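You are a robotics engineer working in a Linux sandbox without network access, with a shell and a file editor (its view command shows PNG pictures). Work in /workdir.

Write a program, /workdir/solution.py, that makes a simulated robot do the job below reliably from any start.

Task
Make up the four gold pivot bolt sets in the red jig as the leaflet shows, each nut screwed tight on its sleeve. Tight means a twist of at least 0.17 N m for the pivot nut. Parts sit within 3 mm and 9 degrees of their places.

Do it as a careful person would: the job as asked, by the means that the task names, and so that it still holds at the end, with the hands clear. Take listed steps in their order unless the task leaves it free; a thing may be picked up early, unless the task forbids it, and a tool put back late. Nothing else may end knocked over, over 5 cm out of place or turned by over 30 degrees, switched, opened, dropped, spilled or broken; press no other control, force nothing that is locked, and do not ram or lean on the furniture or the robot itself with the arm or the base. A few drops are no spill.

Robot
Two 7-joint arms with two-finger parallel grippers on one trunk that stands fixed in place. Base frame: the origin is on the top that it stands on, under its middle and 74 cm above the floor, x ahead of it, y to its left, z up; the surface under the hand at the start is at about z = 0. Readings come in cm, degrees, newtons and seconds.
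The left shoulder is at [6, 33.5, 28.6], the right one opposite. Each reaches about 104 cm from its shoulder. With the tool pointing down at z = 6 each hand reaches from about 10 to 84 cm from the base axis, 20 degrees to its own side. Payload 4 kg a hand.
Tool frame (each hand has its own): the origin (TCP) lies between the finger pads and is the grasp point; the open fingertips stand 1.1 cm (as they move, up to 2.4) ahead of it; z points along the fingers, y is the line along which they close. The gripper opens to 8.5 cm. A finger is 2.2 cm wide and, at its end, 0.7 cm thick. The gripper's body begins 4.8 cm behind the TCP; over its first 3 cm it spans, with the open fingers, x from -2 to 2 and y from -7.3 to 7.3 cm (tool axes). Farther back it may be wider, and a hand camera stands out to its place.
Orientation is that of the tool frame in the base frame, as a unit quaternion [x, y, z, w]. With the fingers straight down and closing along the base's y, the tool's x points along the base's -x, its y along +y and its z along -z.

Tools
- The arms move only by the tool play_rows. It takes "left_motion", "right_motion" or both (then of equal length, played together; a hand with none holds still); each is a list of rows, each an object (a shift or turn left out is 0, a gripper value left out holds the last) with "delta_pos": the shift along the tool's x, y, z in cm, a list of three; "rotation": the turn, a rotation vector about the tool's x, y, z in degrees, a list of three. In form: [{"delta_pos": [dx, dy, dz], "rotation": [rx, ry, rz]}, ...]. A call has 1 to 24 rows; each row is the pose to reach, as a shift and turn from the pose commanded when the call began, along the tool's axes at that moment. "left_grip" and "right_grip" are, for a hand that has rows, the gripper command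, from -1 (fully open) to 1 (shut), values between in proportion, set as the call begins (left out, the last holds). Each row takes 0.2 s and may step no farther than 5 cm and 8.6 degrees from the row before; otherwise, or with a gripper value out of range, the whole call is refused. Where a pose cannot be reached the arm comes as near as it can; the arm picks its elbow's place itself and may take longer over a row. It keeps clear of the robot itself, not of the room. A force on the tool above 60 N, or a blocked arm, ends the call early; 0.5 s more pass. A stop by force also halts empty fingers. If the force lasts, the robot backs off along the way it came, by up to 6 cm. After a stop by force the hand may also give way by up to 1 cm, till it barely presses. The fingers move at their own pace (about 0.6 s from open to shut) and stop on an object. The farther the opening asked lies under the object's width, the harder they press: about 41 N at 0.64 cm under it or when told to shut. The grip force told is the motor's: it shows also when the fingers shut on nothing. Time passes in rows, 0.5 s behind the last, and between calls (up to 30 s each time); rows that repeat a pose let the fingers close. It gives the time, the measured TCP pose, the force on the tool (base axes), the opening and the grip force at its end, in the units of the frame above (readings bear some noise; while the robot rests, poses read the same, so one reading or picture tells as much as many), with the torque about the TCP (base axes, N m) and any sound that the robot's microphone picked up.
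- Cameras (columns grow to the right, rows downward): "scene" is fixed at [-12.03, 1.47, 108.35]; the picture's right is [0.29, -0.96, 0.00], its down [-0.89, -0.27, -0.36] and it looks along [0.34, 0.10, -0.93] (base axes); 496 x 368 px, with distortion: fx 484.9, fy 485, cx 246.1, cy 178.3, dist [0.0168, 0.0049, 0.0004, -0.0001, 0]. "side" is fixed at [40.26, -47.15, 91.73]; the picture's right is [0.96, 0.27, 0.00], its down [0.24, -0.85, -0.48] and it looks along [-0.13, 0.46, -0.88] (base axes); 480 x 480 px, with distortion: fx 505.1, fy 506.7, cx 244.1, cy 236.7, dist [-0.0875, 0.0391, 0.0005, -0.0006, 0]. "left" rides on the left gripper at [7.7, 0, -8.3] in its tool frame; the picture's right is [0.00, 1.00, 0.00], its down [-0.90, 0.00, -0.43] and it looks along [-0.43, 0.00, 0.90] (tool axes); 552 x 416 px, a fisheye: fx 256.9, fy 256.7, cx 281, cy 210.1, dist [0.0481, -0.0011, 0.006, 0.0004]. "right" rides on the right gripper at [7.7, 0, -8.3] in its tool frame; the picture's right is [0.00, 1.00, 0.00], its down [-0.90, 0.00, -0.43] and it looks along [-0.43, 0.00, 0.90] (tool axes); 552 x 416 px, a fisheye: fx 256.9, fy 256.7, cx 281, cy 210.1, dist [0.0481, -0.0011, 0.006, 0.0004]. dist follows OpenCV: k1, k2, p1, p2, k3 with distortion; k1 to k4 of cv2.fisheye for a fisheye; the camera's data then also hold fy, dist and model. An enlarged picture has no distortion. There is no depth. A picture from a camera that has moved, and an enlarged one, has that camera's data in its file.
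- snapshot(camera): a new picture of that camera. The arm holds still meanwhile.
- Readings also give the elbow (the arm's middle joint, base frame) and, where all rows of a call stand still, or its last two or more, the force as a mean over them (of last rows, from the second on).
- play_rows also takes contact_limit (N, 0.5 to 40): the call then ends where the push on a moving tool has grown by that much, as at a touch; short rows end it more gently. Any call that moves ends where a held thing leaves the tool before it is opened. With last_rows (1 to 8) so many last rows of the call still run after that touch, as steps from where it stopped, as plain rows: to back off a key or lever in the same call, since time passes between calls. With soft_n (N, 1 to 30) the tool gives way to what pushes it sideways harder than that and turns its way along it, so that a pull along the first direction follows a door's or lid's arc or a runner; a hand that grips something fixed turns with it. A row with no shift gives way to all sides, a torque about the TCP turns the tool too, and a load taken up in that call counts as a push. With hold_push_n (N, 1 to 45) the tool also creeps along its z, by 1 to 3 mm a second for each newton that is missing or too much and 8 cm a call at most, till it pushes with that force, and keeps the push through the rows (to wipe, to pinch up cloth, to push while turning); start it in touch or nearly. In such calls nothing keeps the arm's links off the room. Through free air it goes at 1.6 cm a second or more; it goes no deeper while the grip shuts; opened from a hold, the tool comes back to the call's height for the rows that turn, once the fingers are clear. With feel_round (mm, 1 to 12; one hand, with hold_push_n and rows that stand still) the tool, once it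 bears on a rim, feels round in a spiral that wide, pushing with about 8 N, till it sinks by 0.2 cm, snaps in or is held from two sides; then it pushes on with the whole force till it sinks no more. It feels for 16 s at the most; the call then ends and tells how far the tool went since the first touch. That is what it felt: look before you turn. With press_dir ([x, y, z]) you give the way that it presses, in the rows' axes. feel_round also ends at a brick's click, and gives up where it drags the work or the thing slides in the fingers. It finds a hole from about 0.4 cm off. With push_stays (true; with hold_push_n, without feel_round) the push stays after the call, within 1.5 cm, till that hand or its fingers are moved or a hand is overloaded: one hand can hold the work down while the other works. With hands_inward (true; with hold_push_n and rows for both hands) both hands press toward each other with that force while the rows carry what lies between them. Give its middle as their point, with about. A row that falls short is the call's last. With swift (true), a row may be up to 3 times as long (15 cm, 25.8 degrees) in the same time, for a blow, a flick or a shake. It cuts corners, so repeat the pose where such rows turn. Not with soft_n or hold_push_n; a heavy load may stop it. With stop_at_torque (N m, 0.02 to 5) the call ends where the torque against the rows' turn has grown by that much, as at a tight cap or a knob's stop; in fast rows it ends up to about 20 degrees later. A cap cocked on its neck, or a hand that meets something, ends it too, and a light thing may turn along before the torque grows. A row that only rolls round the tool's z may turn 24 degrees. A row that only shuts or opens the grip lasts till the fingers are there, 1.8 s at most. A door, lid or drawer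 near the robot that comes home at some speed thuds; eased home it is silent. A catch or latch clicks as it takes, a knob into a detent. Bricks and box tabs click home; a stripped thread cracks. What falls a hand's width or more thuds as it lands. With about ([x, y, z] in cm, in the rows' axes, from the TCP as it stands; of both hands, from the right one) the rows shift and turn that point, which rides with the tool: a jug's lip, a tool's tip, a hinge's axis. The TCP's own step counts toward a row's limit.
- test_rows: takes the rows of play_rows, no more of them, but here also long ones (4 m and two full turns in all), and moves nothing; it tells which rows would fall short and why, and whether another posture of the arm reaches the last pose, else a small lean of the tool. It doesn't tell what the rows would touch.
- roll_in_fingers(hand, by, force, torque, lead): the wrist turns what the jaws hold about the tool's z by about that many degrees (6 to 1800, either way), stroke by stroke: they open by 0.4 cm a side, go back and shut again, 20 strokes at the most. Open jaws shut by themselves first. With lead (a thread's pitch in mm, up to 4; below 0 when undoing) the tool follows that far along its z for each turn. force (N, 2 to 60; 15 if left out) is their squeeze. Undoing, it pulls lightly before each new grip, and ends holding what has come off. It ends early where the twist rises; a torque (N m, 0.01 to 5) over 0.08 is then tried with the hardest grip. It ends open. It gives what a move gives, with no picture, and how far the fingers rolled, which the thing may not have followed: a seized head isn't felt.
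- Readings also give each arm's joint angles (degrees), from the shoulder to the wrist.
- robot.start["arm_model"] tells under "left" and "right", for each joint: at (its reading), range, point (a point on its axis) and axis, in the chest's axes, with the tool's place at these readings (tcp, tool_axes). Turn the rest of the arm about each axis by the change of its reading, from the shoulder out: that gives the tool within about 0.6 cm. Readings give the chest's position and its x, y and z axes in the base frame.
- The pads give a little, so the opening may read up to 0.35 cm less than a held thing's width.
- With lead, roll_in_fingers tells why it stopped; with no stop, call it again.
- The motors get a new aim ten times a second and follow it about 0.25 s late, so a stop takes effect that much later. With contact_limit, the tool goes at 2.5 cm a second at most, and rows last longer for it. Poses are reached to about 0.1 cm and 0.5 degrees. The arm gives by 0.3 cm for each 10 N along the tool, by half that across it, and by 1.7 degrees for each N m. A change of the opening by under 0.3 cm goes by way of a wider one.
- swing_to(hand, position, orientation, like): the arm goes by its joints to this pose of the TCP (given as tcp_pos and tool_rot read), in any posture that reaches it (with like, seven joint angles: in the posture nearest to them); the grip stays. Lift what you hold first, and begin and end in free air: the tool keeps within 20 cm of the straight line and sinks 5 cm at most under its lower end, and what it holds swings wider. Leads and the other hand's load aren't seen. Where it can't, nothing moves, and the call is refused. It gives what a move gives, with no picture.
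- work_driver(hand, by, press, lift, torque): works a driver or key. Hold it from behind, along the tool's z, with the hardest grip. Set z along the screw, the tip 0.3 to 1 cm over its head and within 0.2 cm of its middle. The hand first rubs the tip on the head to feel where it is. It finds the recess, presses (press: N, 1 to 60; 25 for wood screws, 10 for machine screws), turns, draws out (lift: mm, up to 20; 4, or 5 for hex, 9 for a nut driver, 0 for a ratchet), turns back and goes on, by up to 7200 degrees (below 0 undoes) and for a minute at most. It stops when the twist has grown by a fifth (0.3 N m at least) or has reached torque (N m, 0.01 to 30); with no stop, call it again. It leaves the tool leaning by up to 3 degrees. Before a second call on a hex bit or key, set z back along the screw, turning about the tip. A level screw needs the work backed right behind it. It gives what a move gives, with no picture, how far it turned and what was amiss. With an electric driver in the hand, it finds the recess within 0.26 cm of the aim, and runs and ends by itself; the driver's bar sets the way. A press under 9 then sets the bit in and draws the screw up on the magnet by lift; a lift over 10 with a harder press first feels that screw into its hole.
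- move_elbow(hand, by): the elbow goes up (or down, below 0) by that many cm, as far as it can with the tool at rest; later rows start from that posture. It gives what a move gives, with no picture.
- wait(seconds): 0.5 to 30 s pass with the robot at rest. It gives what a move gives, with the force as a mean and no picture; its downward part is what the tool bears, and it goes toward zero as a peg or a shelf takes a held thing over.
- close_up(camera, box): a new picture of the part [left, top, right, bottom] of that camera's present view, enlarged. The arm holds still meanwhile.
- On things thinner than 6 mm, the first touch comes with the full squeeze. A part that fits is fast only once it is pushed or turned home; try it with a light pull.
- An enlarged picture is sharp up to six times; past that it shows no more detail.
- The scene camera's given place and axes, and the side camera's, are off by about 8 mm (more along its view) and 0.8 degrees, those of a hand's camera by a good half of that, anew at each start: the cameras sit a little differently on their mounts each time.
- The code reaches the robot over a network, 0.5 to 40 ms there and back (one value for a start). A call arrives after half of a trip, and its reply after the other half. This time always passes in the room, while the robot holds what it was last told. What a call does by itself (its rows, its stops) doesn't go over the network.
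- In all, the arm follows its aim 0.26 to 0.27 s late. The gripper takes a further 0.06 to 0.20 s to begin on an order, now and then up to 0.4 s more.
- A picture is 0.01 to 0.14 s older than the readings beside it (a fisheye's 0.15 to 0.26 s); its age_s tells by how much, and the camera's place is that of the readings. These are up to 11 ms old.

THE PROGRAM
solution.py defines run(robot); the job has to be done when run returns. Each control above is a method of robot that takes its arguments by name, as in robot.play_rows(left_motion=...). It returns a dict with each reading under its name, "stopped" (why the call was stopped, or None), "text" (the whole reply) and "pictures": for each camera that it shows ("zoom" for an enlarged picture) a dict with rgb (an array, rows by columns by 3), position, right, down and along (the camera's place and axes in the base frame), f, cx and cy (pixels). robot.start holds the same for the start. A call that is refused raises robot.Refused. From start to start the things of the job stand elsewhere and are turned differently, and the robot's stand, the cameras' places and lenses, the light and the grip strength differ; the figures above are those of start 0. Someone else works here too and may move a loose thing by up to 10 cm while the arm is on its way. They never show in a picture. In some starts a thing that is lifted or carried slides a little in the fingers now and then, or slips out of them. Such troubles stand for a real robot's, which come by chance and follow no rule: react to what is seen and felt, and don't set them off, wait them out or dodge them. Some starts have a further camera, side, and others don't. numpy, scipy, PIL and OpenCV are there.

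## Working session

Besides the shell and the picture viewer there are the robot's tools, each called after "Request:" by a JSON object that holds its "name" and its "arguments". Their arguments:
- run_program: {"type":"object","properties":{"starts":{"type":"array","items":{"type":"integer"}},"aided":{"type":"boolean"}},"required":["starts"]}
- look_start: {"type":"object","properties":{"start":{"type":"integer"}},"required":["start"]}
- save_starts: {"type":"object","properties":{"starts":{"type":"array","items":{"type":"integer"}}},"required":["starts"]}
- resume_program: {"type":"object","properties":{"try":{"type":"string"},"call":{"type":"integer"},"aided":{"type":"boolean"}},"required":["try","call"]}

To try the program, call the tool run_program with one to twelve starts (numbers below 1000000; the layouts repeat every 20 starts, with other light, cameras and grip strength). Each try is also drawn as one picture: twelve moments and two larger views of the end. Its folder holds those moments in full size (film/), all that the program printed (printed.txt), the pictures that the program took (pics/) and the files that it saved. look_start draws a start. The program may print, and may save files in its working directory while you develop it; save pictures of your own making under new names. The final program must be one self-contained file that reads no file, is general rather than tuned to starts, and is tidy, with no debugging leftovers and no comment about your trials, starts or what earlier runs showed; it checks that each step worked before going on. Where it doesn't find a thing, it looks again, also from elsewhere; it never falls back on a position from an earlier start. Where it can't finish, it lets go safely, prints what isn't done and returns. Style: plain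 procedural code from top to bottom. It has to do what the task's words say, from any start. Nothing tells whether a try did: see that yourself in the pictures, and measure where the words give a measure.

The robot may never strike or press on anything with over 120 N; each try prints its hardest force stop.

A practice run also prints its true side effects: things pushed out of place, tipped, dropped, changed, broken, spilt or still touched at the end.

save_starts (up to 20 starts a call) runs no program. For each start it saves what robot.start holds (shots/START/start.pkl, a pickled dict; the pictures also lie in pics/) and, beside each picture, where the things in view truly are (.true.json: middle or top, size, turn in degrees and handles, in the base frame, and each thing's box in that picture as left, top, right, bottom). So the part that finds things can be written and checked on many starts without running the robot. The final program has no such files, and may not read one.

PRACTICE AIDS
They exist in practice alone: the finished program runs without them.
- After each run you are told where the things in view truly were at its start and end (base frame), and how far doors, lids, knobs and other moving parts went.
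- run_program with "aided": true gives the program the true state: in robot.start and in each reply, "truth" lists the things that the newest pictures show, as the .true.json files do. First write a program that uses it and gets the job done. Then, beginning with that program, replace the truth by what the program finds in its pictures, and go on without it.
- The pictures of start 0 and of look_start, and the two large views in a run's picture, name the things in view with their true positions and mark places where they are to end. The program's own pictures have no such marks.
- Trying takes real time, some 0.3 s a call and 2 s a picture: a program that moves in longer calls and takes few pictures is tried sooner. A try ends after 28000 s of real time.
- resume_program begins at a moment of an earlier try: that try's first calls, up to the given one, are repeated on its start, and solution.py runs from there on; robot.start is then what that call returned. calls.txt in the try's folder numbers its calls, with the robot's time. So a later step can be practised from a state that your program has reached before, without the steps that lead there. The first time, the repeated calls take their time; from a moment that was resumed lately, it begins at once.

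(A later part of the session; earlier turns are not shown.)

```bash
cd /workdir; ls; wc -l dev/src/*.py; cat dev/build; cat dev/src/10_head.py dev/src/20_geom.py dev/src/30_arm.py
```

```text
__pycache__
dev
pics
runs
shots
solution.py
start0
tmp
   64 dev/src/10_head.py
   61 dev/src/20_geom.py
   93 dev/src/30_arm.py
   69 dev/src/40_cam.py
  184 dev/src/45_see.py
   98 dev/src/50_room.py
  174 dev/src/55_parts.py
   56 dev/src/57_fit.py
  173 dev/src/60_plan.py
  118 dev/src/65_travel.py
  216 dev/src/70_steps.py
 1306 total
#!/bin/bash
cd /workdir
if [ "$1" = final ]; then cat dev/src/*.py | grep -v '# DEV$' > solution.py; else cat dev/src/*.py $1 dev/wrap.py > solution.py; fi
python3 -m py_compile solution.py; date
"""Make up the four pivot bolt sets in the red jig: bolts, washers, sleeves, then nuts.

Lengths are in cm and angles in degrees. A pose is a 4 x 4 matrix in the base frame.
A stance is a pose of a tool given as x, y, z, yaw and lean.
A part's own frame has its origin in the middle of its foot and its z along its axis.
"""
from types import SimpleNamespace

import cv2
import numpy as np
from scipy import ndimage
from scipy.optimize import least_squares
from scipy.spatial.transform import Rotation

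# The robot.
HANDS = ("left", "right")
SIDE = {"left": 1, "right": -1}
SHOULDER = {"left": np.array([6, 33.0, 28.6]), "right": np.array([6, -33.0, 28.6])}
UPPER_ARM, FOREARM, WRIST_TO_TCP = 42.1, 31.4, 31.0
FULL_OPENING = 8.5
FINGERTIP, PINCH_DEPTH, FINGER_HALF_WIDTH = 2.35, 1.7, 1.1  # The first two lie ahead of the TCP.
SPARE_OPENING = 1.5  # The fingers come to a part and leave it this much wider than it.
CAMERA_IN_TOOL = np.array([[0, -0.9025, -0.4307, 7.7], [1, 0, 0, 0], [0, -0.4307, 0.9025, -8.3], [0, 0, 0, 1]])
FINGER_ROW = 236  # The fingers show below this row of a hand camera's picture.

# The jig, in its own frame: y runs along the pockets, x away from the labels.
POCKET_PITCH = 6.6
PLATE_TOP, COLLAR_TOP = 0.8, 1.73
PLATE_X, PLATE_HALF_LENGTH = (-4.22, 2.97), 13.2
COLLAR_FLATS, POCKET_FLATS = 3.68, 2.54

# The parts. The fingers take a part at its pinch height, where it has its width; radius is that of its widest place.
KINDS = {
    "long bolt": SimpleNamespace(colour="gold", height=9.0, pinch=6.3, width=1.6, radius=1.39),
    "short bolt": SimpleNamespace(colour="gold", height=6.5, pinch=4.0, width=1.6, radius=1.39),
    "washer": SimpleNamespace(colour="gold", height=0.3, pinch=0.25, width=3.0, radius=1.5),
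    "black sleeve": SimpleNamespace(colour="dark", height=6.4, pinch=4.0, width=2.6, radius=1.3),
    "white sleeve": SimpleNamespace(colour="white", height=3.9, pinch=1.9, width=2.6, radius=1.3),
    "nut": SimpleNamespace(colour="gold", height=1.3, pinch=0.85, width=2.4, radius=1.39),
}
HEX_FLATS, HEAD_HEIGHT = 2.4, 1.0
PEG_SHOULDER = 2.6  # The washers wait at this height on their rack.
THREAD_PITCH = 2.0  # mm
TIGHTENING_TORQUE = 0.3  # N m

# The leaflet's steps, each with the part for every pocket.
STEPS = (
    ("long bolt", "short bolt", "short bolt", "long bolt"),
    ("washer",) * 4,
    ("black sleeve", "white sleeve", "white sleeve", "black sleeve"),
    ("nut",) * 4,
)
LEAFLET_WIDTH, LEAFLET_HEIGHT, LEAFLET_LEAN, LEAFLET_DEPTH = 42.5, 31.0, 30.0, 19.5

GOOD_FIT = 0.62  # A part counts as seen where its outline fits this well.
CLEAR_HEIGHT = 11.3  # Whatever is above this passes over every part.
PARK = {"left": (33, 35, 45, 180, 0), "right": (22, -57, 45, 125, 0)}
PARK_JOINTS = {"left": [-5, -5, 0, 85, 0, 100, 5], "right": [-57, -3, 0, 83, 0, 100, 2]}


class Setback(Exception):
    """A step did not come out as it should."""


# ---------------------------------------------------------------- geometry

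def shift(x, y, z=0.0):
    pose = np.eye(4)
    pose[:3, 3] = x, y, z
    return pose


def spin(x, y, z):
    """The pose for a rotation vector."""
    pose = np.eye(4)
    pose[:3, :3] = cv2.Rodrigues(np.radians([x, y, z]))[0]
    return pose


def nudge(six):
    """The pose for three shifts and a rotation vector."""
    return shift(*six[:3]) @ spin(*six[3:])


def difference(start, end):
    """The nudge that leads from one pose to another, in the first one's axes."""
    step = np.linalg.inv(start) @ end
    return np.r_[step[:3, 3], Rotation.from_matrix(step[:3, :3]).as_rotvec(degrees=True)]


def apply(pose, points):
    return np.asarray(points, float) @ pose[:3, :3].T + pose[:3, 3]


def wrap(angle, period=360.0):
    return (angle + period / 2) % period - period / 2


def bearing(vector):
    return np.degrees(np.arctan2(vector[1], vector[0]))


def tool_pose(stance):
    """The tool pointing down, its camera behind it as seen along yaw; lean tips the fingers along yaw."""
    return shift(*stance[:3]) @ spin(0, 0, stance[3]) @ spin(0, 180 - stance[4], 0)


def at_height(stance, z):
    return np.r_[stance[:2], z, stance[3:]]


def yaw_and_lean(pose):
    return wrap(bearing(pose[:3, 1]) - 90), np.degrees(np.arctan2(-pose[2, 0], -pose[2, 2]))


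def ring(radius, z, corners=36):
    angles = np.arange(corners) * 2 * np.pi / corners
    return np.c_[radius * np.cos(angles), radius * np.sin(angles), np.full(corners, z)]


def hexagon(flats, z):
    """A hexagon with two corners on the x axis."""
    return ring(flats / np.sqrt(3), z, 6)


# ---------------------------------------------------------------- moving the arms

def measured(job, hand):
    pose = shift(*job.readings[hand + "_tcp_pos"])
    pose[:3, :3] = Rotation.from_quat(job.readings[hand + "_tool_rot"]).as_matrix()
    return pose


def opening(job, hand):
    return job.readings[hand + "_gripper_width"]


def as_rows(steps):
    return [{"delta_pos": [float(v) for v in s[:3]], "rotation": [float(v) for v in s[3:]]} for s in steps]


def play(job, hand, steps, width=None, **options):
    """Play nudges from the commanded pose, and keep track of that pose. Returns why the call was stopped."""
    if width is not None:
        options[hand + "_grip"] = float(np.clip(1 - 2 * width / FULL_OPENING, -1, 1))
    reply = job.robot.play_rows(**{hand + "_motion": as_rows(steps)}, **options)
    job.readings.update(reply)
    aim = job.aim[hand] @ nudge(steps[-1])
    error = difference(aim, measured(job, hand))
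    astray = reply["stopped"] or np.abs(error[:3]).max() > 0.4 or np.abs(error[3:]).max() > 2
    job.aim[hand] = aim @ nudge(error if astray else 0.4 * error)
    return reply["stopped"]


def follow(job, hand, poses, settle=0, **options):
    """Go through closely spaced poses and rest for some rows at the last."""
    poses = list(poses) + list(poses[-1:]) * settle
    for first in range(0, len(poses), 20):
        stopped = play(job, hand, [difference(job.aim[hand], p) for p in poses[first:first + 20]], **options)
        if stopped:
            return stopped
    return None


def between(corners, step=3.5):
    """Closely spaced stances along the straight ways between some."""
    stances = []
    for start, end in zip(corners, corners[1:]):
        way = np.subtract(end, start)
        count = int(max(np.linalg.norm(way[:3]) / step, np.linalg.norm(way[3:]) / 7.5)) + 1
        stances += [start + way * k / count for k in range(1, count + 1)]
    return np.array(stances)


def arm_angles(hand, stances):
    """The elbow's bend, the wrist's bend and the last joint's turn at some stances, with the elbow up."""
    def direction(azimuth, elevation):
        return np.stack([np.cos(azimuth) * np.cos(elevation), np.sin(azimuth) * np.cos(elevation),
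                         np.sin(elevation)], axis=-1)

    pointing = direction(np.radians(stances[..., 3]), np.radians(stances[..., 4] - 90))
    wrist = stances[..., :3] - WRIST_TO_TCP * pointing - SHOULDER[hand]
    span, azimuth = np.linalg.norm(wrist, axis=-1), np.arctan2(wrist[..., 1], wrist[..., 0])
    elbow = np.arccos(np.clip((span ** 2 - UPPER_ARM ** 2 - FOREARM ** 2) / (2 * UPPER_ARM * FOREARM), -1, 1))
    rise = np.arcsin(wrist[..., 2] / span) - np.arctan2(UPPER_ARM * np.sin(elbow), FOREARM + UPPER_ARM * np.cos(elbow))
    bend = np.arccos(np.clip((direction(azimuth, rise) * pointing).sum(axis=-1), -1, 1))
    return np.degrees(elbow), np.degrees(bend), stances[..., 3] - np.degrees(azimuth) - 180


def joint_margin(hand, stances):
    """By how much the joints stay within their ranges at all these stances."""
    elbow, bend, turn = arm_angles(hand, np.array(stances))
    return np.min([144 - elbow, elbow - 15, 116 - bend, 160 - np.abs(turn)])


def unwound(hand, stance, turn=0.0):
    """The same stance, with its yaw counted so that the last joint is nearest to a turn."""
    stance = np.array(stance, float)
    stance[3] -= 360 * np.round((arm_angles(hand, stance)[2] - turn) / 360)
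    return stance


def present_stance(job, hand):
    joints = job.readings[hand + "_joint angles"]
    turn = -SIDE[hand] * (joints[6] + joints[4] * np.cos(np.radians(joints[5])))
    return unwound(hand, [*job.aim[hand][:3, 3], *yaw_and_lean(job.aim[hand])], turn)


def move(job, hand, *corners, step=3.5, **options):
    """Go straight from stance to stance. Returns why the arm was stopped."""
    stances = between([present_stance(job, hand), *corners], step)
    return follow(job, hand, [tool_pose(stance) for stance in stances], **options)


def set_grip(job, hand, width):
    play(job, hand, [np.zeros(6)], width=width)
```

```bash
cd /workdir; cat dev/src/40_cam.py dev/src/45_see.py dev/src/50_room.py
```

```text
# ---------------------------------------------------------------- pictures

def as_view(job, hand, picture):
    """A picture with its camera's pose as told and as corrected for the mount."""
    told = shift(*picture["position"])
    told[:3, :3] = np.array([picture["right"], picture["down"], picture["along"]]).T
    return SimpleNamespace(hand=hand, rgb=np.asarray(picture["rgb"], np.float32), told=told,
                           pose=told @ nudge(job.mount[hand]),
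                           focal=np.array([picture["f"], picture.get("fy", picture["f"])]),
                           centre=np.array([picture["cx"], picture["cy"]]),
                           fisheye=picture["dist"] if picture.get("model") == "fisheye" else None)


def fisheye_radius(view, angle):
    return angle * np.polyval([*view.fisheye[::-1], 1], angle ** 2)


def project(view, points, pose=None):
    """The pixels of points in the base frame."""
    pose = view.pose if pose is None else pose
    local = (np.asarray(points, float) - pose[:3, 3]) @ pose[:3, :3]
    across, depth = local[..., :2], local[..., 2:]
    if view.fisheye is None:
        return across / np.maximum(depth, 0.1) * view.focal + view.centre
    radius = np.linalg.norm(across, axis=-1, keepdims=True) + 1e-9
    return across / radius * fisheye_radius(view, np.arctan2(radius, depth)) * view.focal + view.centre


def on_level(view, pixels, z):
    """Where the rays through these pixels meet the height z."""
    across = (np.asarray(pixels, float) - view.centre) / view.focal
    if view.fisheye is not None:
        radius = np.linalg.norm(across, axis=-1, keepdims=True) + 1e-9
        angles = np.linspace(0, 1.5, 300)
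        across = across / radius * np.tan(np.interp(radius, fisheye_radius(view, angles), angles))
    rays = across @ view.pose[:3, :2].T + view.pose[:3, 2]
    return view.pose[:3, 3] + rays * (z - view.pose[2, 3]) / np.minimum(rays[..., 2:], -0.01)


def in_sight(view, points):
    """Whether all these points lie well within a picture and clear of the fingers."""
    pixels = project(view, points)
    if view.fisheye is None:
        return bool(np.all((pixels > 4) & (pixels < np.array(view.rgb.shape[1::-1]) - 5)))
    return bool(np.all((pixels[..., 1] > 1) & (pixels[..., 1] < FINGER_ROW - 1)
                       & (np.linalg.norm(pixels - view.centre, axis=-1) < 1.09 * view.focal[0])))


def scale(view, pose):
    """About how many pixels a centimetre takes up at a pose."""
    return view.focal[0] / np.linalg.norm(pose[:3, 3] - view.pose[:3, 3])


def snapshot(job, hand):
    return as_view(job, hand, job.robot.snapshot(camera=hand)["pictures"][hand])


def close_up(job, hand, points, margin):
    """An enlarged view of some points and of what lies within margin of them."""
    lens = job.lens[hand]
    camera = measured(job, hand) @ CAMERA_IN_TOOL @ nudge(job.mount[hand])
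    pixels = np.vstack([project(lens, point + ring(margin, 0, 4) @ camera[:3, :3].T, camera) for point in points])
    half = float(np.clip(np.ptp(pixels, axis=0).max() / 2, 46, 150))
    middle = (pixels.min(axis=0) + pixels.max(axis=0)) / 2
    u, v = np.clip(middle, half, np.array(lens.rgb.shape[1::-1]) - half).tolist()
    reply = job.robot.close_up(camera=hand, box=[u - half, v - half, u + half, v + half])
    return as_view(job, hand, reply["pictures"]["zoom"])


def colours(view):
    """Masks of the colours in a wide picture, judged against the bare table in it."""
    rgb = cv2.GaussianBlur(view.rgb, (0, 0), 0.7)
    rows, columns = np.indices(rgb.shape[:2])
    pixels = np.dstack([columns, rows])
    ground = on_level(view, pixels, 0)
    seen = (rows < FINGER_ROW) & (np.linalg.norm(pixels - view.centre, axis=-1) < 1.1 * view.focal[0])
    table = np.median(rgb[seen & (np.abs(ground[..., 0] - 27) < 20) & (np.abs(ground[..., 1]) < 55)], axis=0)
    red, green, blue = np.log((rgb / table + 0.08) / 1.08).transpose(2, 0, 1)
    yellowness, brightness = (red + green) / 2 - blue, (red + green + blue) / 3
    gloss = np.where(np.abs(yellowness) < 0.09, yellowness, 0)
    yellowness -= cv2.medianBlur((gloss * 1000 + 100.5).astype(np.uint8), 61) / 1000 - 0.1
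    masks = {"red": (red - green > 0.3) & (red - green > 2 * (green - blue))}
    masks["gold"] = (yellowness > 0.22) & (green - blue > 0.15) & ~masks["red"]
    masks["dark"] = (brightness < -0.65) & (yellowness < -0.04)
    masks["white"] = (brightness >= -0.65) & (yellowness < -0.06)
    masks["table"] = np.abs(yellowness - 0.04) < 0.1
    return {"seen": seen, **{name: mask & seen for name, mask in masks.items()}}


def sample(image, pixels):
    pixels = pixels.astype(np.float32)
    return cv2.remap(image.astype(np.float32, copy=False), pixels[..., 0], pixels[..., 1], cv2.INTER_LINEAR)


def votes(views, colour, points):
    """In how many wide views each point of a grid shows a colour."""
    return sum(sample(view.masks[colour], project(view, points)) for view in views)


def grid(xs, ys, z):
    x, y = np.meshgrid(xs, ys, indexing="ij")
    return np.dstack([x, y, np.full(x.shape, z)])


def largest_patch(mask):
    labels, count = ndimage.label(mask)
    return labels == 1 + np.argmax(np.bincount(labels.ravel(), minlength=2)[1:])


# ---------------------------------------------------------------- outlines

def inside(pixels, polygon):
    """How far each pixel lies inside the hull of a polygon."""
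    hull = cv2.convexHull(polygon.astype(np.float32))
    return np.array([cv2.pointPolygonTest(hull, (float(u), float(v)), True) for u, v in pixels])


def contour(view, pose, corners, spacing):
    """Points of a convex body that lie on its outline in a view, with their pixels and outward normals."""
    pixels = project(view, apply(pose, corners))
    order = cv2.convexHull(pixels.astype(np.float32), returnPoints=False)[:, 0]
    after = np.roll(order, -1)
    sides = pixels[after] - pixels[order]
    lengths = np.linalg.norm(sides, axis=1) + 1e-9
    ends = np.cumsum(lengths)
    places = np.arange(spacing / 2, ends[-1], spacing)
    side = np.searchsorted(ends, places)
    share = (1 - (ends[side] - places) / lengths[side])[:, None]
    points = corners[order[side]] * (1 - share) + corners[after[side]] * share
    return points, project(view, apply(pose, points)), (sides / lengths[:, None])[side][:, ::-1] * [1, -1]


def outline(view, pose, shape, spacing=5.0):
    """The visible edge points of a shape, in its own frame, and the normals that point off it in the picture."""
    found = []
    for solid in shape.solids:
        points, pixels, normals = contour(view, pose, solid, spacing)
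        shown = np.ones(len(points), bool)
        for other in shape.solids:
            if other is not solid:
                shown &= inside(pixels, project(view, apply(pose, other))) < 0
        found.append((points[shown], normals[shown]))
    for mouth, foot in shape.bores:
        for rim, other in ((mouth, foot), (foot, mouth)):
            points, pixels, normals = contour(view, pose, rim, spacing)
            shown = inside(pixels, project(view, apply(pose, other))) > 0
            found.append((points[shown], -normals[shown]))
    for rim in shape.rims:
        found.append(contour(view, pose, rim, spacing)[::2])
    points, normals = (np.vstack(column) for column in zip(*found))
    pixels = project(view, apply(pose, points))
    shown = np.all((pixels > 6) & (pixels < np.array(view.rgb.shape[1::-1]) - 7), axis=1)
    return points[shown], normals[shown]


def slopes(image):
    """An image's derivatives along its columns and rows."""
    image = cv2.GaussianBlur(image.astype(np.float32), (0, 0), 1.2)
    return cv2.Sobel(image, -1, 1, 0, scale=0.125), cv2.Sobel(image, -1, 0, 1, scale=0.125)


def edge_strength(gradient, pixels, normals):
    """The change along each normal, at a row of pixels for each. With one channel only a rise counts."""
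    du, dv = (np.atleast_3d(sample(image, pixels)) for image in gradient)
    change = du * normals[:, None, :1] + dv * normals[:, None, 1:]
    return np.maximum(change[..., 0], 0) if change.shape[2] == 1 else np.linalg.norm(change, axis=2)


def best_offset(gradient, pixels, normals, reach):
    """How well an outline can lie on edges when slid over the picture by up to reach pixels, and that slide."""
    steps = np.arange(-reach, reach + 0.1, 2.0)
    offsets = grid(steps, steps, 0)[..., :2].reshape(-1, 2)
    scores = np.tanh(edge_strength(gradient, pixels[:, None] + offsets, normals) / 3).mean(axis=0)
    return scores.max(), offsets[scores.argmax()]


def nearest_edges(gradient, pixels, normals, reach):
    """The strongest edge within reach along each normal, and whether there is one."""
    offsets = np.arange(-reach, reach + 0.1, 0.2)
    profile = edge_strength(gradient, pixels[:, None] + normals[:, None] * offsets[:, None], normals)
    best = profile.argmax(axis=1)
    found = (profile.max(axis=1) > 1) & (best > 0) & (best < len(offsets) - 1)
    return pixels + normals * offsets[best, None], found


# ---------------------------------------------------------------- the jig and the cameras' mounts

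def pocket(index):
    """A pocket's floor in the jig's frame."""
    return shift(0, (index - 1.5) * POCKET_PITCH, PLATE_TOP)


def jig_shape():
    depth = COLLAR_TOP - PLATE_TOP
    collar = np.vstack([hexagon(COLLAR_FLATS, 0), hexagon(COLLAR_FLATS, depth)])
    bore = hexagon(POCKET_FLATS, depth - 0.15), hexagon(POCKET_FLATS, 0)
    return SimpleNamespace(solids=[apply(pocket(k), collar) for k in range(4)],
                           bores=[apply(pocket(k), bore) for k in range(4)], rims=[])


def find_jig(views):
    """The jig's rough pose, from the red patch on the table that the wide views agree on."""
    points = grid(np.arange(5, 65, 0.2), np.arange(-55, 55, 0.2), PLATE_TOP)
    red = votes(views, "red", points)
    patch = largest_patch(ndimage.binary_closing((red > 0.9) & (red > 0.55 * votes(views, "seen", points)),
                                                 iterations=3))
    plate = ndimage.binary_opening(ndimage.binary_fill_holes(patch), np.ones((17, 17)))
    if plate.sum() < 100:
        return None
    middle, size, angle = cv2.minAreaRect(points[plate][:, :2].astype(np.float32))
    if abs(max(size) - 2 * PLATE_HALF_LENGTH) > 3:
        return None
    return shift(*middle) @ spin(0, 0, wrap(angle + 90 * (size[0] > size[1]), 180)) @ shift(-np.mean(PLATE_X), 0)


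def redness_slopes(view):
    return slopes((view.rgb[..., 0] - 1.13 * view.rgb[..., 1]) * 60 / view.rgb.mean())


def fit_jig(job, hand, views):
    """Fit the jig's pose and a camera's mount to the collars' edges. Returns whether the fit is good."""
    shape = jig_shape()
    views = [view for view in views if sum(in_sight(view, (job.jig @ pocket(k))[:3, 3]) for k in range(4)) >= 2]
    gradients = [redness_slopes(view) for view in views]

    def jig_at(values):
        return job.jig @ shift(*values[:2]) @ spin(0, 0, values[2])

    def misfit(values, edges):
        jig, mount = jig_at(values), nudge(values[3:])
        errors = [((project(view, apply(jig, points), view.told @ mount) - pixels) * normals).sum(axis=1)
                  for view, points, pixels, normals in edges]
        return np.concatenate(errors + [values[3:]])

    values = np.r_[0, 0, 0, job.mount[hand]]
    for slide, reach in ((2.6, 4), (0.8, 3), (0, 3), (0, 2.5)):
        jig, edges, total = jig_at(values), [], 100
        for view, gradient in zip(views, gradients):
            view.pose = view.told @ nudge(values[3:])
            points, normals = outline(view, jig, shape, 0.25 * scale(view, jig))
            pixels = project(view, apply(jig, points))
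            pixels += best_offset(gradient, pixels[::2], normals[::2], slide * scale(view, jig))[1]
            pixels, found = nearest_edges(gradient, pixels, normals, reach)
            edges.append((view, points[found], pixels[found], normals[found]))
            total += len(points)
        values = least_squares(misfit, values, args=(edges,), loss="soft_l1", f_scale=0.7).x
    log("fit_jig", hand, values.round(3), (np.abs(misfit(values, edges)) < 1.5).sum() / total)  # DEV
    if (np.abs(misfit(values, edges)) < 1.5).sum() < 0.5 * total:
        return False
    job.jig, job.mount[hand] = jig_at(values), values[3:]
    return True


# ---------------------------------------------------------------- what is in the way

def block(pose, half_sizes, rounding=0.0):
    """An obstacle: a box about a pose, widened all round its z by rounding. It can so be a cylinder too."""
    return SimpleNamespace(pose=pose, half_sizes=np.array(half_sizes, float), rounding=rounding)


def distance(obstacle, points):
    beyond = np.abs((points - obstacle.pose[:3, 3]) @ obstacle.pose[:3, :3]) - obstacle.half_sizes
    across = (np.linalg.norm(np.maximum(beyond[..., :2], 0), axis=-1) + np.minimum(beyond[..., :2].max(axis=-1), 0)
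              - obstacle.rounding)
    along = beyond[..., 2]
    return np.hypot(np.maximum(across, 0), np.maximum(along, 0)) + np.minimum(np.maximum(across, along), 0)


def robot_blocks():
    """The arms' columns and shoulders, and the foot, bracket and pole of the head."""
    columns = [block(shift(*SHOULDER[hand][:2], 12), (0, 0, 12), 5.0) for hand in HANDS]
    shoulders = [block(shift(*SHOULDER[hand]), (0, 0, 6), 6.3) for hand in HANDS]
    pole = block(shift(0, 0, 10) @ spin(0, -16, 0) @ shift(0, 0, 30), (0, 0, 30), 2.2)
    return columns + shoulders + [block(np.eye(4), (0, 0, 9), 5.2), block(shift(-2, 0, 10.3), (10.3, 3, 1.5)), pole]


def leaflet_blocks(jig, points, paper):
    """The leaning leaflet and its stand, from a mask of the paper on a grid in the jig's frame."""
    columns = np.flatnonzero(paper.any(axis=0))
    if len(columns) < 50:
        return []
    front = points[paper.argmax(axis=0)[columns], columns]
    front = front[front[:, 0] < np.median(front[:, 0]) + 2.5]
    dx, dy, x, y = cv2.fitLine(front[:, :2].astype(np.float32), cv2.DIST_L1, 0, 0.01, 0.001).ravel()
    middle = (front[0, 1] + front[-1, 1]) / 2
    foot = jig @ shift(x + (middle - y) * dx / dy, middle) @ spin(0, 0, wrap(bearing((dx, dy)) - 90, 180))
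    sheet = foot @ spin(0, LEAFLET_LEAN, 0) @ shift(1, 0, LEAFLET_HEIGHT / 2)
    return [block(sheet, (1.2, LEAFLET_WIDTH / 2, LEAFLET_HEIGHT / 2)),
            block(foot @ shift(LEAFLET_DEPTH / 2, 0), (LEAFLET_DEPTH / 2, LEAFLET_WIDTH / 2, 0.6)),
            block(foot @ shift(LEAFLET_DEPTH - 5, 0), (5, LEAFLET_WIDTH / 2 - 2, 16))]


def find_room(job, views):
    """Map the walls, the leaflet, the racks and the yellow tape from where the views show no bare table."""
    cell = 0.25
    points = grid(np.arange(-45, 55, cell), np.arange(-85, 75, cell), 0)
    places = apply(job.jig, points)
    seen = votes(views, "seen", places)
    share = {colour: votes(views, colour, places) / np.maximum(seen, 1) for colour in views[0].masks}
    bare = ndimage.binary_opening(share["table"] > 0.6, np.ones((9, 9)))
    back, left = points[bare.sum(axis=1) > 10 / cell, 0, 0].max(), points[0, bare.sum(axis=0) > 10 / cell, 1].max()
    job.walls = [block(job.jig @ shift(back + 50.3, 0), (50, 300, 300)),
                 block(job.jig @ shift(0, left + 50.3), (300, 50, 300))]
    covered = (seen > 0.9) & (points[..., 0] < back - 1) & (points[..., 1] < left - 1) & (places[..., 0] > 13)

    paper = ndimage.binary_closing(covered & (share["white"] > 0.5) & (share["table"] < 0.3), iterations=4)
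    paper = largest_patch(ndimage.binary_opening(ndimage.binary_fill_holes(paper), np.ones((33, 33))))
    job.leaflet = leaflet_blocks(job.jig, points, paper)

    tape = places[largest_patch(share["gold"] > 0.7)][:, :2].astype(np.float32)
    long_enough = len(tape) > 0 and np.ptp(tape, axis=0).max() > 15
    job.tape = cv2.fitLine(tape, cv2.DIST_HUBER, 0, 0.01, 0.001).reshape(2, 2) if long_enough else None

    things = covered & (share["table"] < 0.5) & ~ndimage.binary_dilation(paper, iterations=4)
    things &= off_tape(job, places) > 1.7
    things = ndimage.binary_fill_holes(ndimage.binary_closing(things, iterations=2))
    depth = ndimage.distance_transform_edt(things) * cell
    for known in job.leaflet + jig_blocks(job):
        depth[distance(known, places) < 1] = 0
    labels, count = ndimage.label(depth > 2)
    depth[(labels == 0) | (np.bincount(labels.ravel())[labels] < 8 / cell ** 2)] = 0
    log("racks", [(places[labels == k].mean(axis=0).round(), share["gold"][labels == k].mean().round(2)) for k in np.unique(labels[depth > 0])])  # DEV
    job.racks = []
    while depth.max() > 0:
        middle, radius = places.reshape(-1, 3)[depth.argmax()], depth.max()
        reach = np.linalg.norm(places - middle, axis=-1) / radius
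        height = 28 if radius > 4 and share["white"][reach < 0.9].mean() > 0.6 else 5.5
        if share["gold"][labels == labels.ravel()[depth.argmax()]].mean() > 0.22:
            height = 1.4
        job.racks.append(block(shift(*middle), (0, 0, height), radius))
        depth[reach < 0.8] = 0
    log("room", back, left, [b.pose[:2, 3].round(1) for b in job.leaflet[1:2]])  # DEV


def off_tape(job, places):
    """How far places on the table lie from the middle of the tape."""
    if job.tape is None:
        return np.full(places.shape[:-1], np.inf)
    (dx, dy), origin = job.tape
    return np.abs((places[..., :2] - origin) @ [dy, -dx])


def jig_blocks(job):
    if job.jig is None:
        return []
    plate = block(job.jig @ shift(np.mean(PLATE_X), 0), (np.ptp(PLATE_X) / 2, PLATE_HALF_LENGTH, PLATE_TOP))
    ears = block(job.jig, (1.2, PLATE_HALF_LENGTH + 2.1, PLATE_TOP + 0.3))
    collars = [block(job.jig @ pocket(k), (0, 0, COLLAR_TOP - PLATE_TOP), 2.1) for k in range(4)]
    return [plate, ears] + collars
```

```bash
cd /workdir; cat dev/src/55_parts.py dev/src/57_fit.py
```

```text
# ---------------------------------------------------------------- finding the parts

def part_shape(kind):
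    """A part as convex solids, see-through bores and further rims on its top."""
    height, radius = KINDS[kind].height, KINDS[kind].width / 2
    if "bolt" in kind:
        head = np.vstack([hexagon(HEX_FLATS, 0.1), hexagon(HEX_FLATS, HEAD_HEIGHT), ring(1.15, 0)])
        shank = np.vstack([ring(radius, HEAD_HEIGHT), ring(radius, height - 0.13), ring(radius - 0.13, height)])
        return SimpleNamespace(solids=[head, shank], bores=[], rims=[ring(radius - 0.13, height)])
    if kind == "nut":
        body = np.vstack([hexagon(HEX_FLATS, 0.12), hexagon(HEX_FLATS, height - 0.12), ring(1.15, 0),
                          ring(1.15, height)])
        return SimpleNamespace(solids=[body], bores=[(ring(0.7, height - 0.13), ring(0.7, 0.13))], rims=[])
    body = np.vstack([ring(radius, 0.02), ring(radius, height - 0.02)])
    if kind == "washer":
        return SimpleNamespace(solids=[body], bores=[(ring(0.85, height), ring(0.85, 0))], rims=[])
    return SimpleNamespace(solids=[body], bores=[], rims=[ring(0.87, height - 0.1)])


def new_part(kind, pose):
    return SimpleNamespace(kind=kind, shape=part_shape(kind), pose=pose, score=1.0)


def middle_of(part):
    return apply(part.pose, [0, 0, KINDS[part.kind].height / 2])


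def is_upright(part):
    return part.pose[2, 2] > 0.9


def part_blocks(part):
    kind = KINDS[part.kind]
    body = block(part.pose @ shift(0, 0, kind.height / 2), (0, 0, kind.height / 2), kind.width / 2)
    foot = min(kind.height, 1.2) / 2
    return [body, block(part.pose @ shift(0, 0, foot), (0, 0, foot), kind.radius)]


def resting_poses(kind, heading):
    """The ways a part can rest about the origin: standing, or fallen with its length along heading."""
    if kind == "washer":
        return [shift(0, 0, PEG_SHOULDER), np.eye(4)]
    height = KINDS[kind].height
    droop = np.degrees(0.4 / (height - HEAD_HEIGHT)) if "bolt" in kind else 0
    fallen = shift(-height / 2, 0, 1.25) @ spin(0, 90 + droop, 0) @ spin(0, 0, 30)
    turns = (0, 180) if "bolt" in kind else (0, 45, 90, 135)
    return [np.eye(4)] + [spin(0, 0, heading + turn) @ fallen for turn in turns]


def silhouette(view, part):
    """A part's mask in a window of a wide view, and that window; None where it is not wholly in sight."""
    solids = [apply(part.pose, solid) for solid in part.shape.solids]
    if not in_sight(view, np.vstack(solids)):
        return None
    solids = [project(view, solid) for solid in solids]
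    low = np.maximum(np.vstack(solids).min(axis=0) - 7, 0).astype(int)
    high = np.minimum(np.vstack(solids).max(axis=0) + 8, view.rgb.shape[1::-1]).astype(int)
    mask = np.zeros((high - low)[::-1], np.uint8)
    for pixels in solids:
        cv2.fillConvexPoly(mask, cv2.convexHull(((pixels - low) * 16).astype(np.int32)), 1, shift=4)
    return mask > 0, np.s_[low[1]:high[1], low[0]:high[0]]


def likeness(view, part):
    """How well a part's silhouette matches a patch of its colour that no other part explains, from 0 to 1."""
    drawn = silhouette(view, part)
    if drawn is None:
        return None
    mask, window = drawn
    patch = view.patches[KINDS[part.kind].colour][window]
    near = cv2.dilate(mask.astype(np.uint8), np.ones((11, 11))) > 0
    return (mask & patch).sum() / (mask | (patch & near)).sum()


def part_patches(job, view):
    """The masks of the parts' colours with holes filled and the tape taken out."""
    gold = view.masks["gold"].copy()
    pixels = np.argwhere(gold)[:, ::-1]
    places = on_level(view, pixels, 0)
    taped = off_tape(job, places) < 2.0
    if taped.any():
        along = np.outer([-6, -4.5, -3.2, 3.2, 4.5, 6], [*job.tape[0], 0])
        hues = np.diff(np.log(cv2.GaussianBlur(view.rgb, (0, 0), 0.7) + 15), axis=2)
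        others = project(view, places[taped, None] + along)
        u, v = pixels[taped].T
        alike = np.abs(sample(hues, others) - hues[v, u][:, None]).max(axis=2) < 0.2
        gold[v, u] = alike.sum(axis=1) < 2
    masks = {"gold": gold, "dark": view.masks["dark"], "white": view.masks["white"]}
    return {colour: ndimage.binary_opening(ndimage.binary_fill_holes(ndimage.binary_closing(mask)), iterations=2)
            for colour, mask in masks.items()}


def guesses(view):
    """Parts that might account for the coloured patches in one wide view."""
    found = []
    for colour, patches in view.patches.items():
        labels, count = ndimage.label(patches)
        for label in range(1, count + 1):
            pixels = np.argwhere(labels == label)[:, ::-1]
            places = on_level(view, pixels, 1.2)
            if len(pixels) < 30 or np.ptp(places, axis=0).max() > 22:
                continue
            heading = bearing(np.linalg.eigh(np.cov(places[:, :2].T))[1][:, 1])
            for kind in [kind for kind in KINDS if KINDS[kind].colour == colour]:
                shape = part_shape(kind)
                for pose in resting_poses(kind, heading):
                    part = SimpleNamespace(kind=kind, shape=shape, pose=pose)
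                    if centre_on(view, part, pixels.mean(axis=0)) and (likeness(view, part) or 0) > 0.5:
                        found.append(part)
    return found


def centre_on(view, part, pixel):
    """Slide a part over the table till its silhouette's centre is at a pixel."""
    level = middle_of(part)[2]
    target = on_level(view, pixel, level)
    part.pose = shift(*(target - middle_of(part))) @ part.pose
    drawn = silhouette(view, part)
    if drawn is None:
        return False
    mask, (rows, columns) = drawn
    centre = np.argwhere(mask).mean(axis=0)[::-1] + [columns.start, rows.start]
    part.pose = shift(*(target - on_level(view, centre, level))) @ part.pose
    return True


def may_rest_there(job, part):
    foot = middle_of(part) * [1, 1, 0]
    if any(distance(obstacle, foot) < 0.3 for obstacle in job.walls + job.leaflet + robot_blocks()) or foot[0] < -8:
        return False
    if any(np.hypot(*(fitted.pose[:2, 3] - foot[:2])) < 2 for stack in job.stacks for fitted in stack):
        return False
    if KINDS[part.kind].colour != "gold" and distance(jig_blocks(job)[0], foot) < 0:
        return False
    return any(distance(rack, foot) < -1 for rack in job.racks) == (part.pose[2, 3] > 2)


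def find_parts(job, views):
    """The loose parts that several wide views agree on, the surest first."""
    def agreement(part):
        scores = sorted((s for s in (likeness(view, part) for view in views) if s is not None), reverse=True)
        fallen = not is_upright(part) or (part.kind == "washer" and part.pose[2, 3] < 1)
        return np.mean((scores + [0.45, 0.45, 0.45])[:3]) - 0.06 * fallen

    def explain(part):
        for view in views:
            drawn = silhouette(view, part)
            if drawn is not None:
                for patches in view.patches.values():
                    patches[drawn[1]] &= ~ndimage.binary_dilation(drawn[0])

    for view in views:
        view.patches = part_patches(job, view)
    for stack in job.stacks:
        for part in stack:
            explain(part)
    waiting = [part for view in views for part in guesses(view) if may_rest_there(job, part)]
    for part in waiting:
        part.score = agreement(part)
    parts = []
    while waiting:
        best = max(waiting, key=lambda part: part.score)
        if best.score < 0.5:
            break
        score = agreement(best)
        if score < best.score - 0.01:
            best.score = score
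            continue
        parts.append(best)
        explain(best)
        waiting = [part for part in waiting if min(distance(b, middle_of(part)) for b in part_blocks(best)) > 0.5]
    return parts


# ---------------------------------------------------------------- a close look at one part

def fit_part(view, part, leeway, axes=np.eye(4), covers=()):
    """Fit a part's pose to its edges in a close view. Returns the pose and how well it fits, from 0 to 1.

    Leeway is how far off it may be: three shifts and three turns along the axes given, and a turn about its own axis.
    Covers are the corners of convex bodies that stand in front of it.
    """
    gradient = slopes(view.rgb * 110 / view.rgb.mean())
    frame = shift(*(middle_of(part) - axes[:3, 3])) @ axes
    leeway, size = np.array(leeway) + 1e-6, scale(view, frame)

    def pose_at(values):
        return frame @ nudge(values[:6]) @ np.linalg.inv(frame) @ part.pose @ spin(0, 0, values[6])

    def edges_at(values):
        points, normals = outline(view, pose_at(values), part.shape, 0.1 * size)
        pixels = project(view, apply(pose_at(values), points))
        shown = np.all([inside(pixels, project(view, cover)) < -2 for cover in covers] + [pixels[:, 0] > 0], axis=0)
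        return points[shown], pixels[shown], normals[shown]

    def misfit(shares, points, pixels, normals):
        errors = ((project(view, apply(pose_at(shares * leeway), points)) - pixels) * normals).sum(axis=1)
        return np.r_[errors / (0.02 * size), 3 * shares]

    def lay_on(values, slide):
        points, pixels, normals = edges_at(values)
        if len(points) < 20:
            return 0, values
        score, offset = best_offset(gradient, pixels, normals, slide * size)
        return score, least_squares(misfit, values / leeway, args=(points, pixels + offset, normals)).x * leeway

    values = np.zeros(7)
    for slide, step in ((leeway[:3].max() + 0.1, 15), (0.1, 4)):
        turns = np.arange(-(leeway[6] // step), leeway[6] // step + 1) * step
        score, values = max((lay_on(np.r_[values[:6], turn], slide) for turn in turns), key=lambda laid: laid[0])
    for reach in (0.1, 0.07, 0.05):
        points, pixels, normals = edges_at(values)
        if len(points) < 20:
            return part.pose, 0.0
        pixels, found = nearest_edges(gradient, pixels, normals, max(reach * size, 2.5))
        edges = points[found], pixels[found], normals[found]
        values = least_squares(misfit, values / leeway, args=edges, loss="soft_l1").x * leeway
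    share = (np.abs(misfit(values / leeway, *edges)[:-7]) < 2).sum() / len(points)
    _drawn(view, edges_at(values)[1], found, f"{part.kind} {share:.2f} {score:.2f}")  # DEV
    log("  fit", part.kind, values.round(2), f"share {share:.2f} score {score:.2f}")  # DEV
    return pose_at(values), (share + score) / 2


def finger_corners(tool, width):
    """The corners of each finger's last link in the base frame."""
    corners = [[x, width / 2 + y, z] for x in (-FINGER_HALF_WIDTH, FINGER_HALF_WIDTH) for y in (0, 1.4)
               for z in (FINGERTIP, -3)]
    return [apply(tool, np.array(corners) * [1, side, 1]) for side in (-1, 1)]
```

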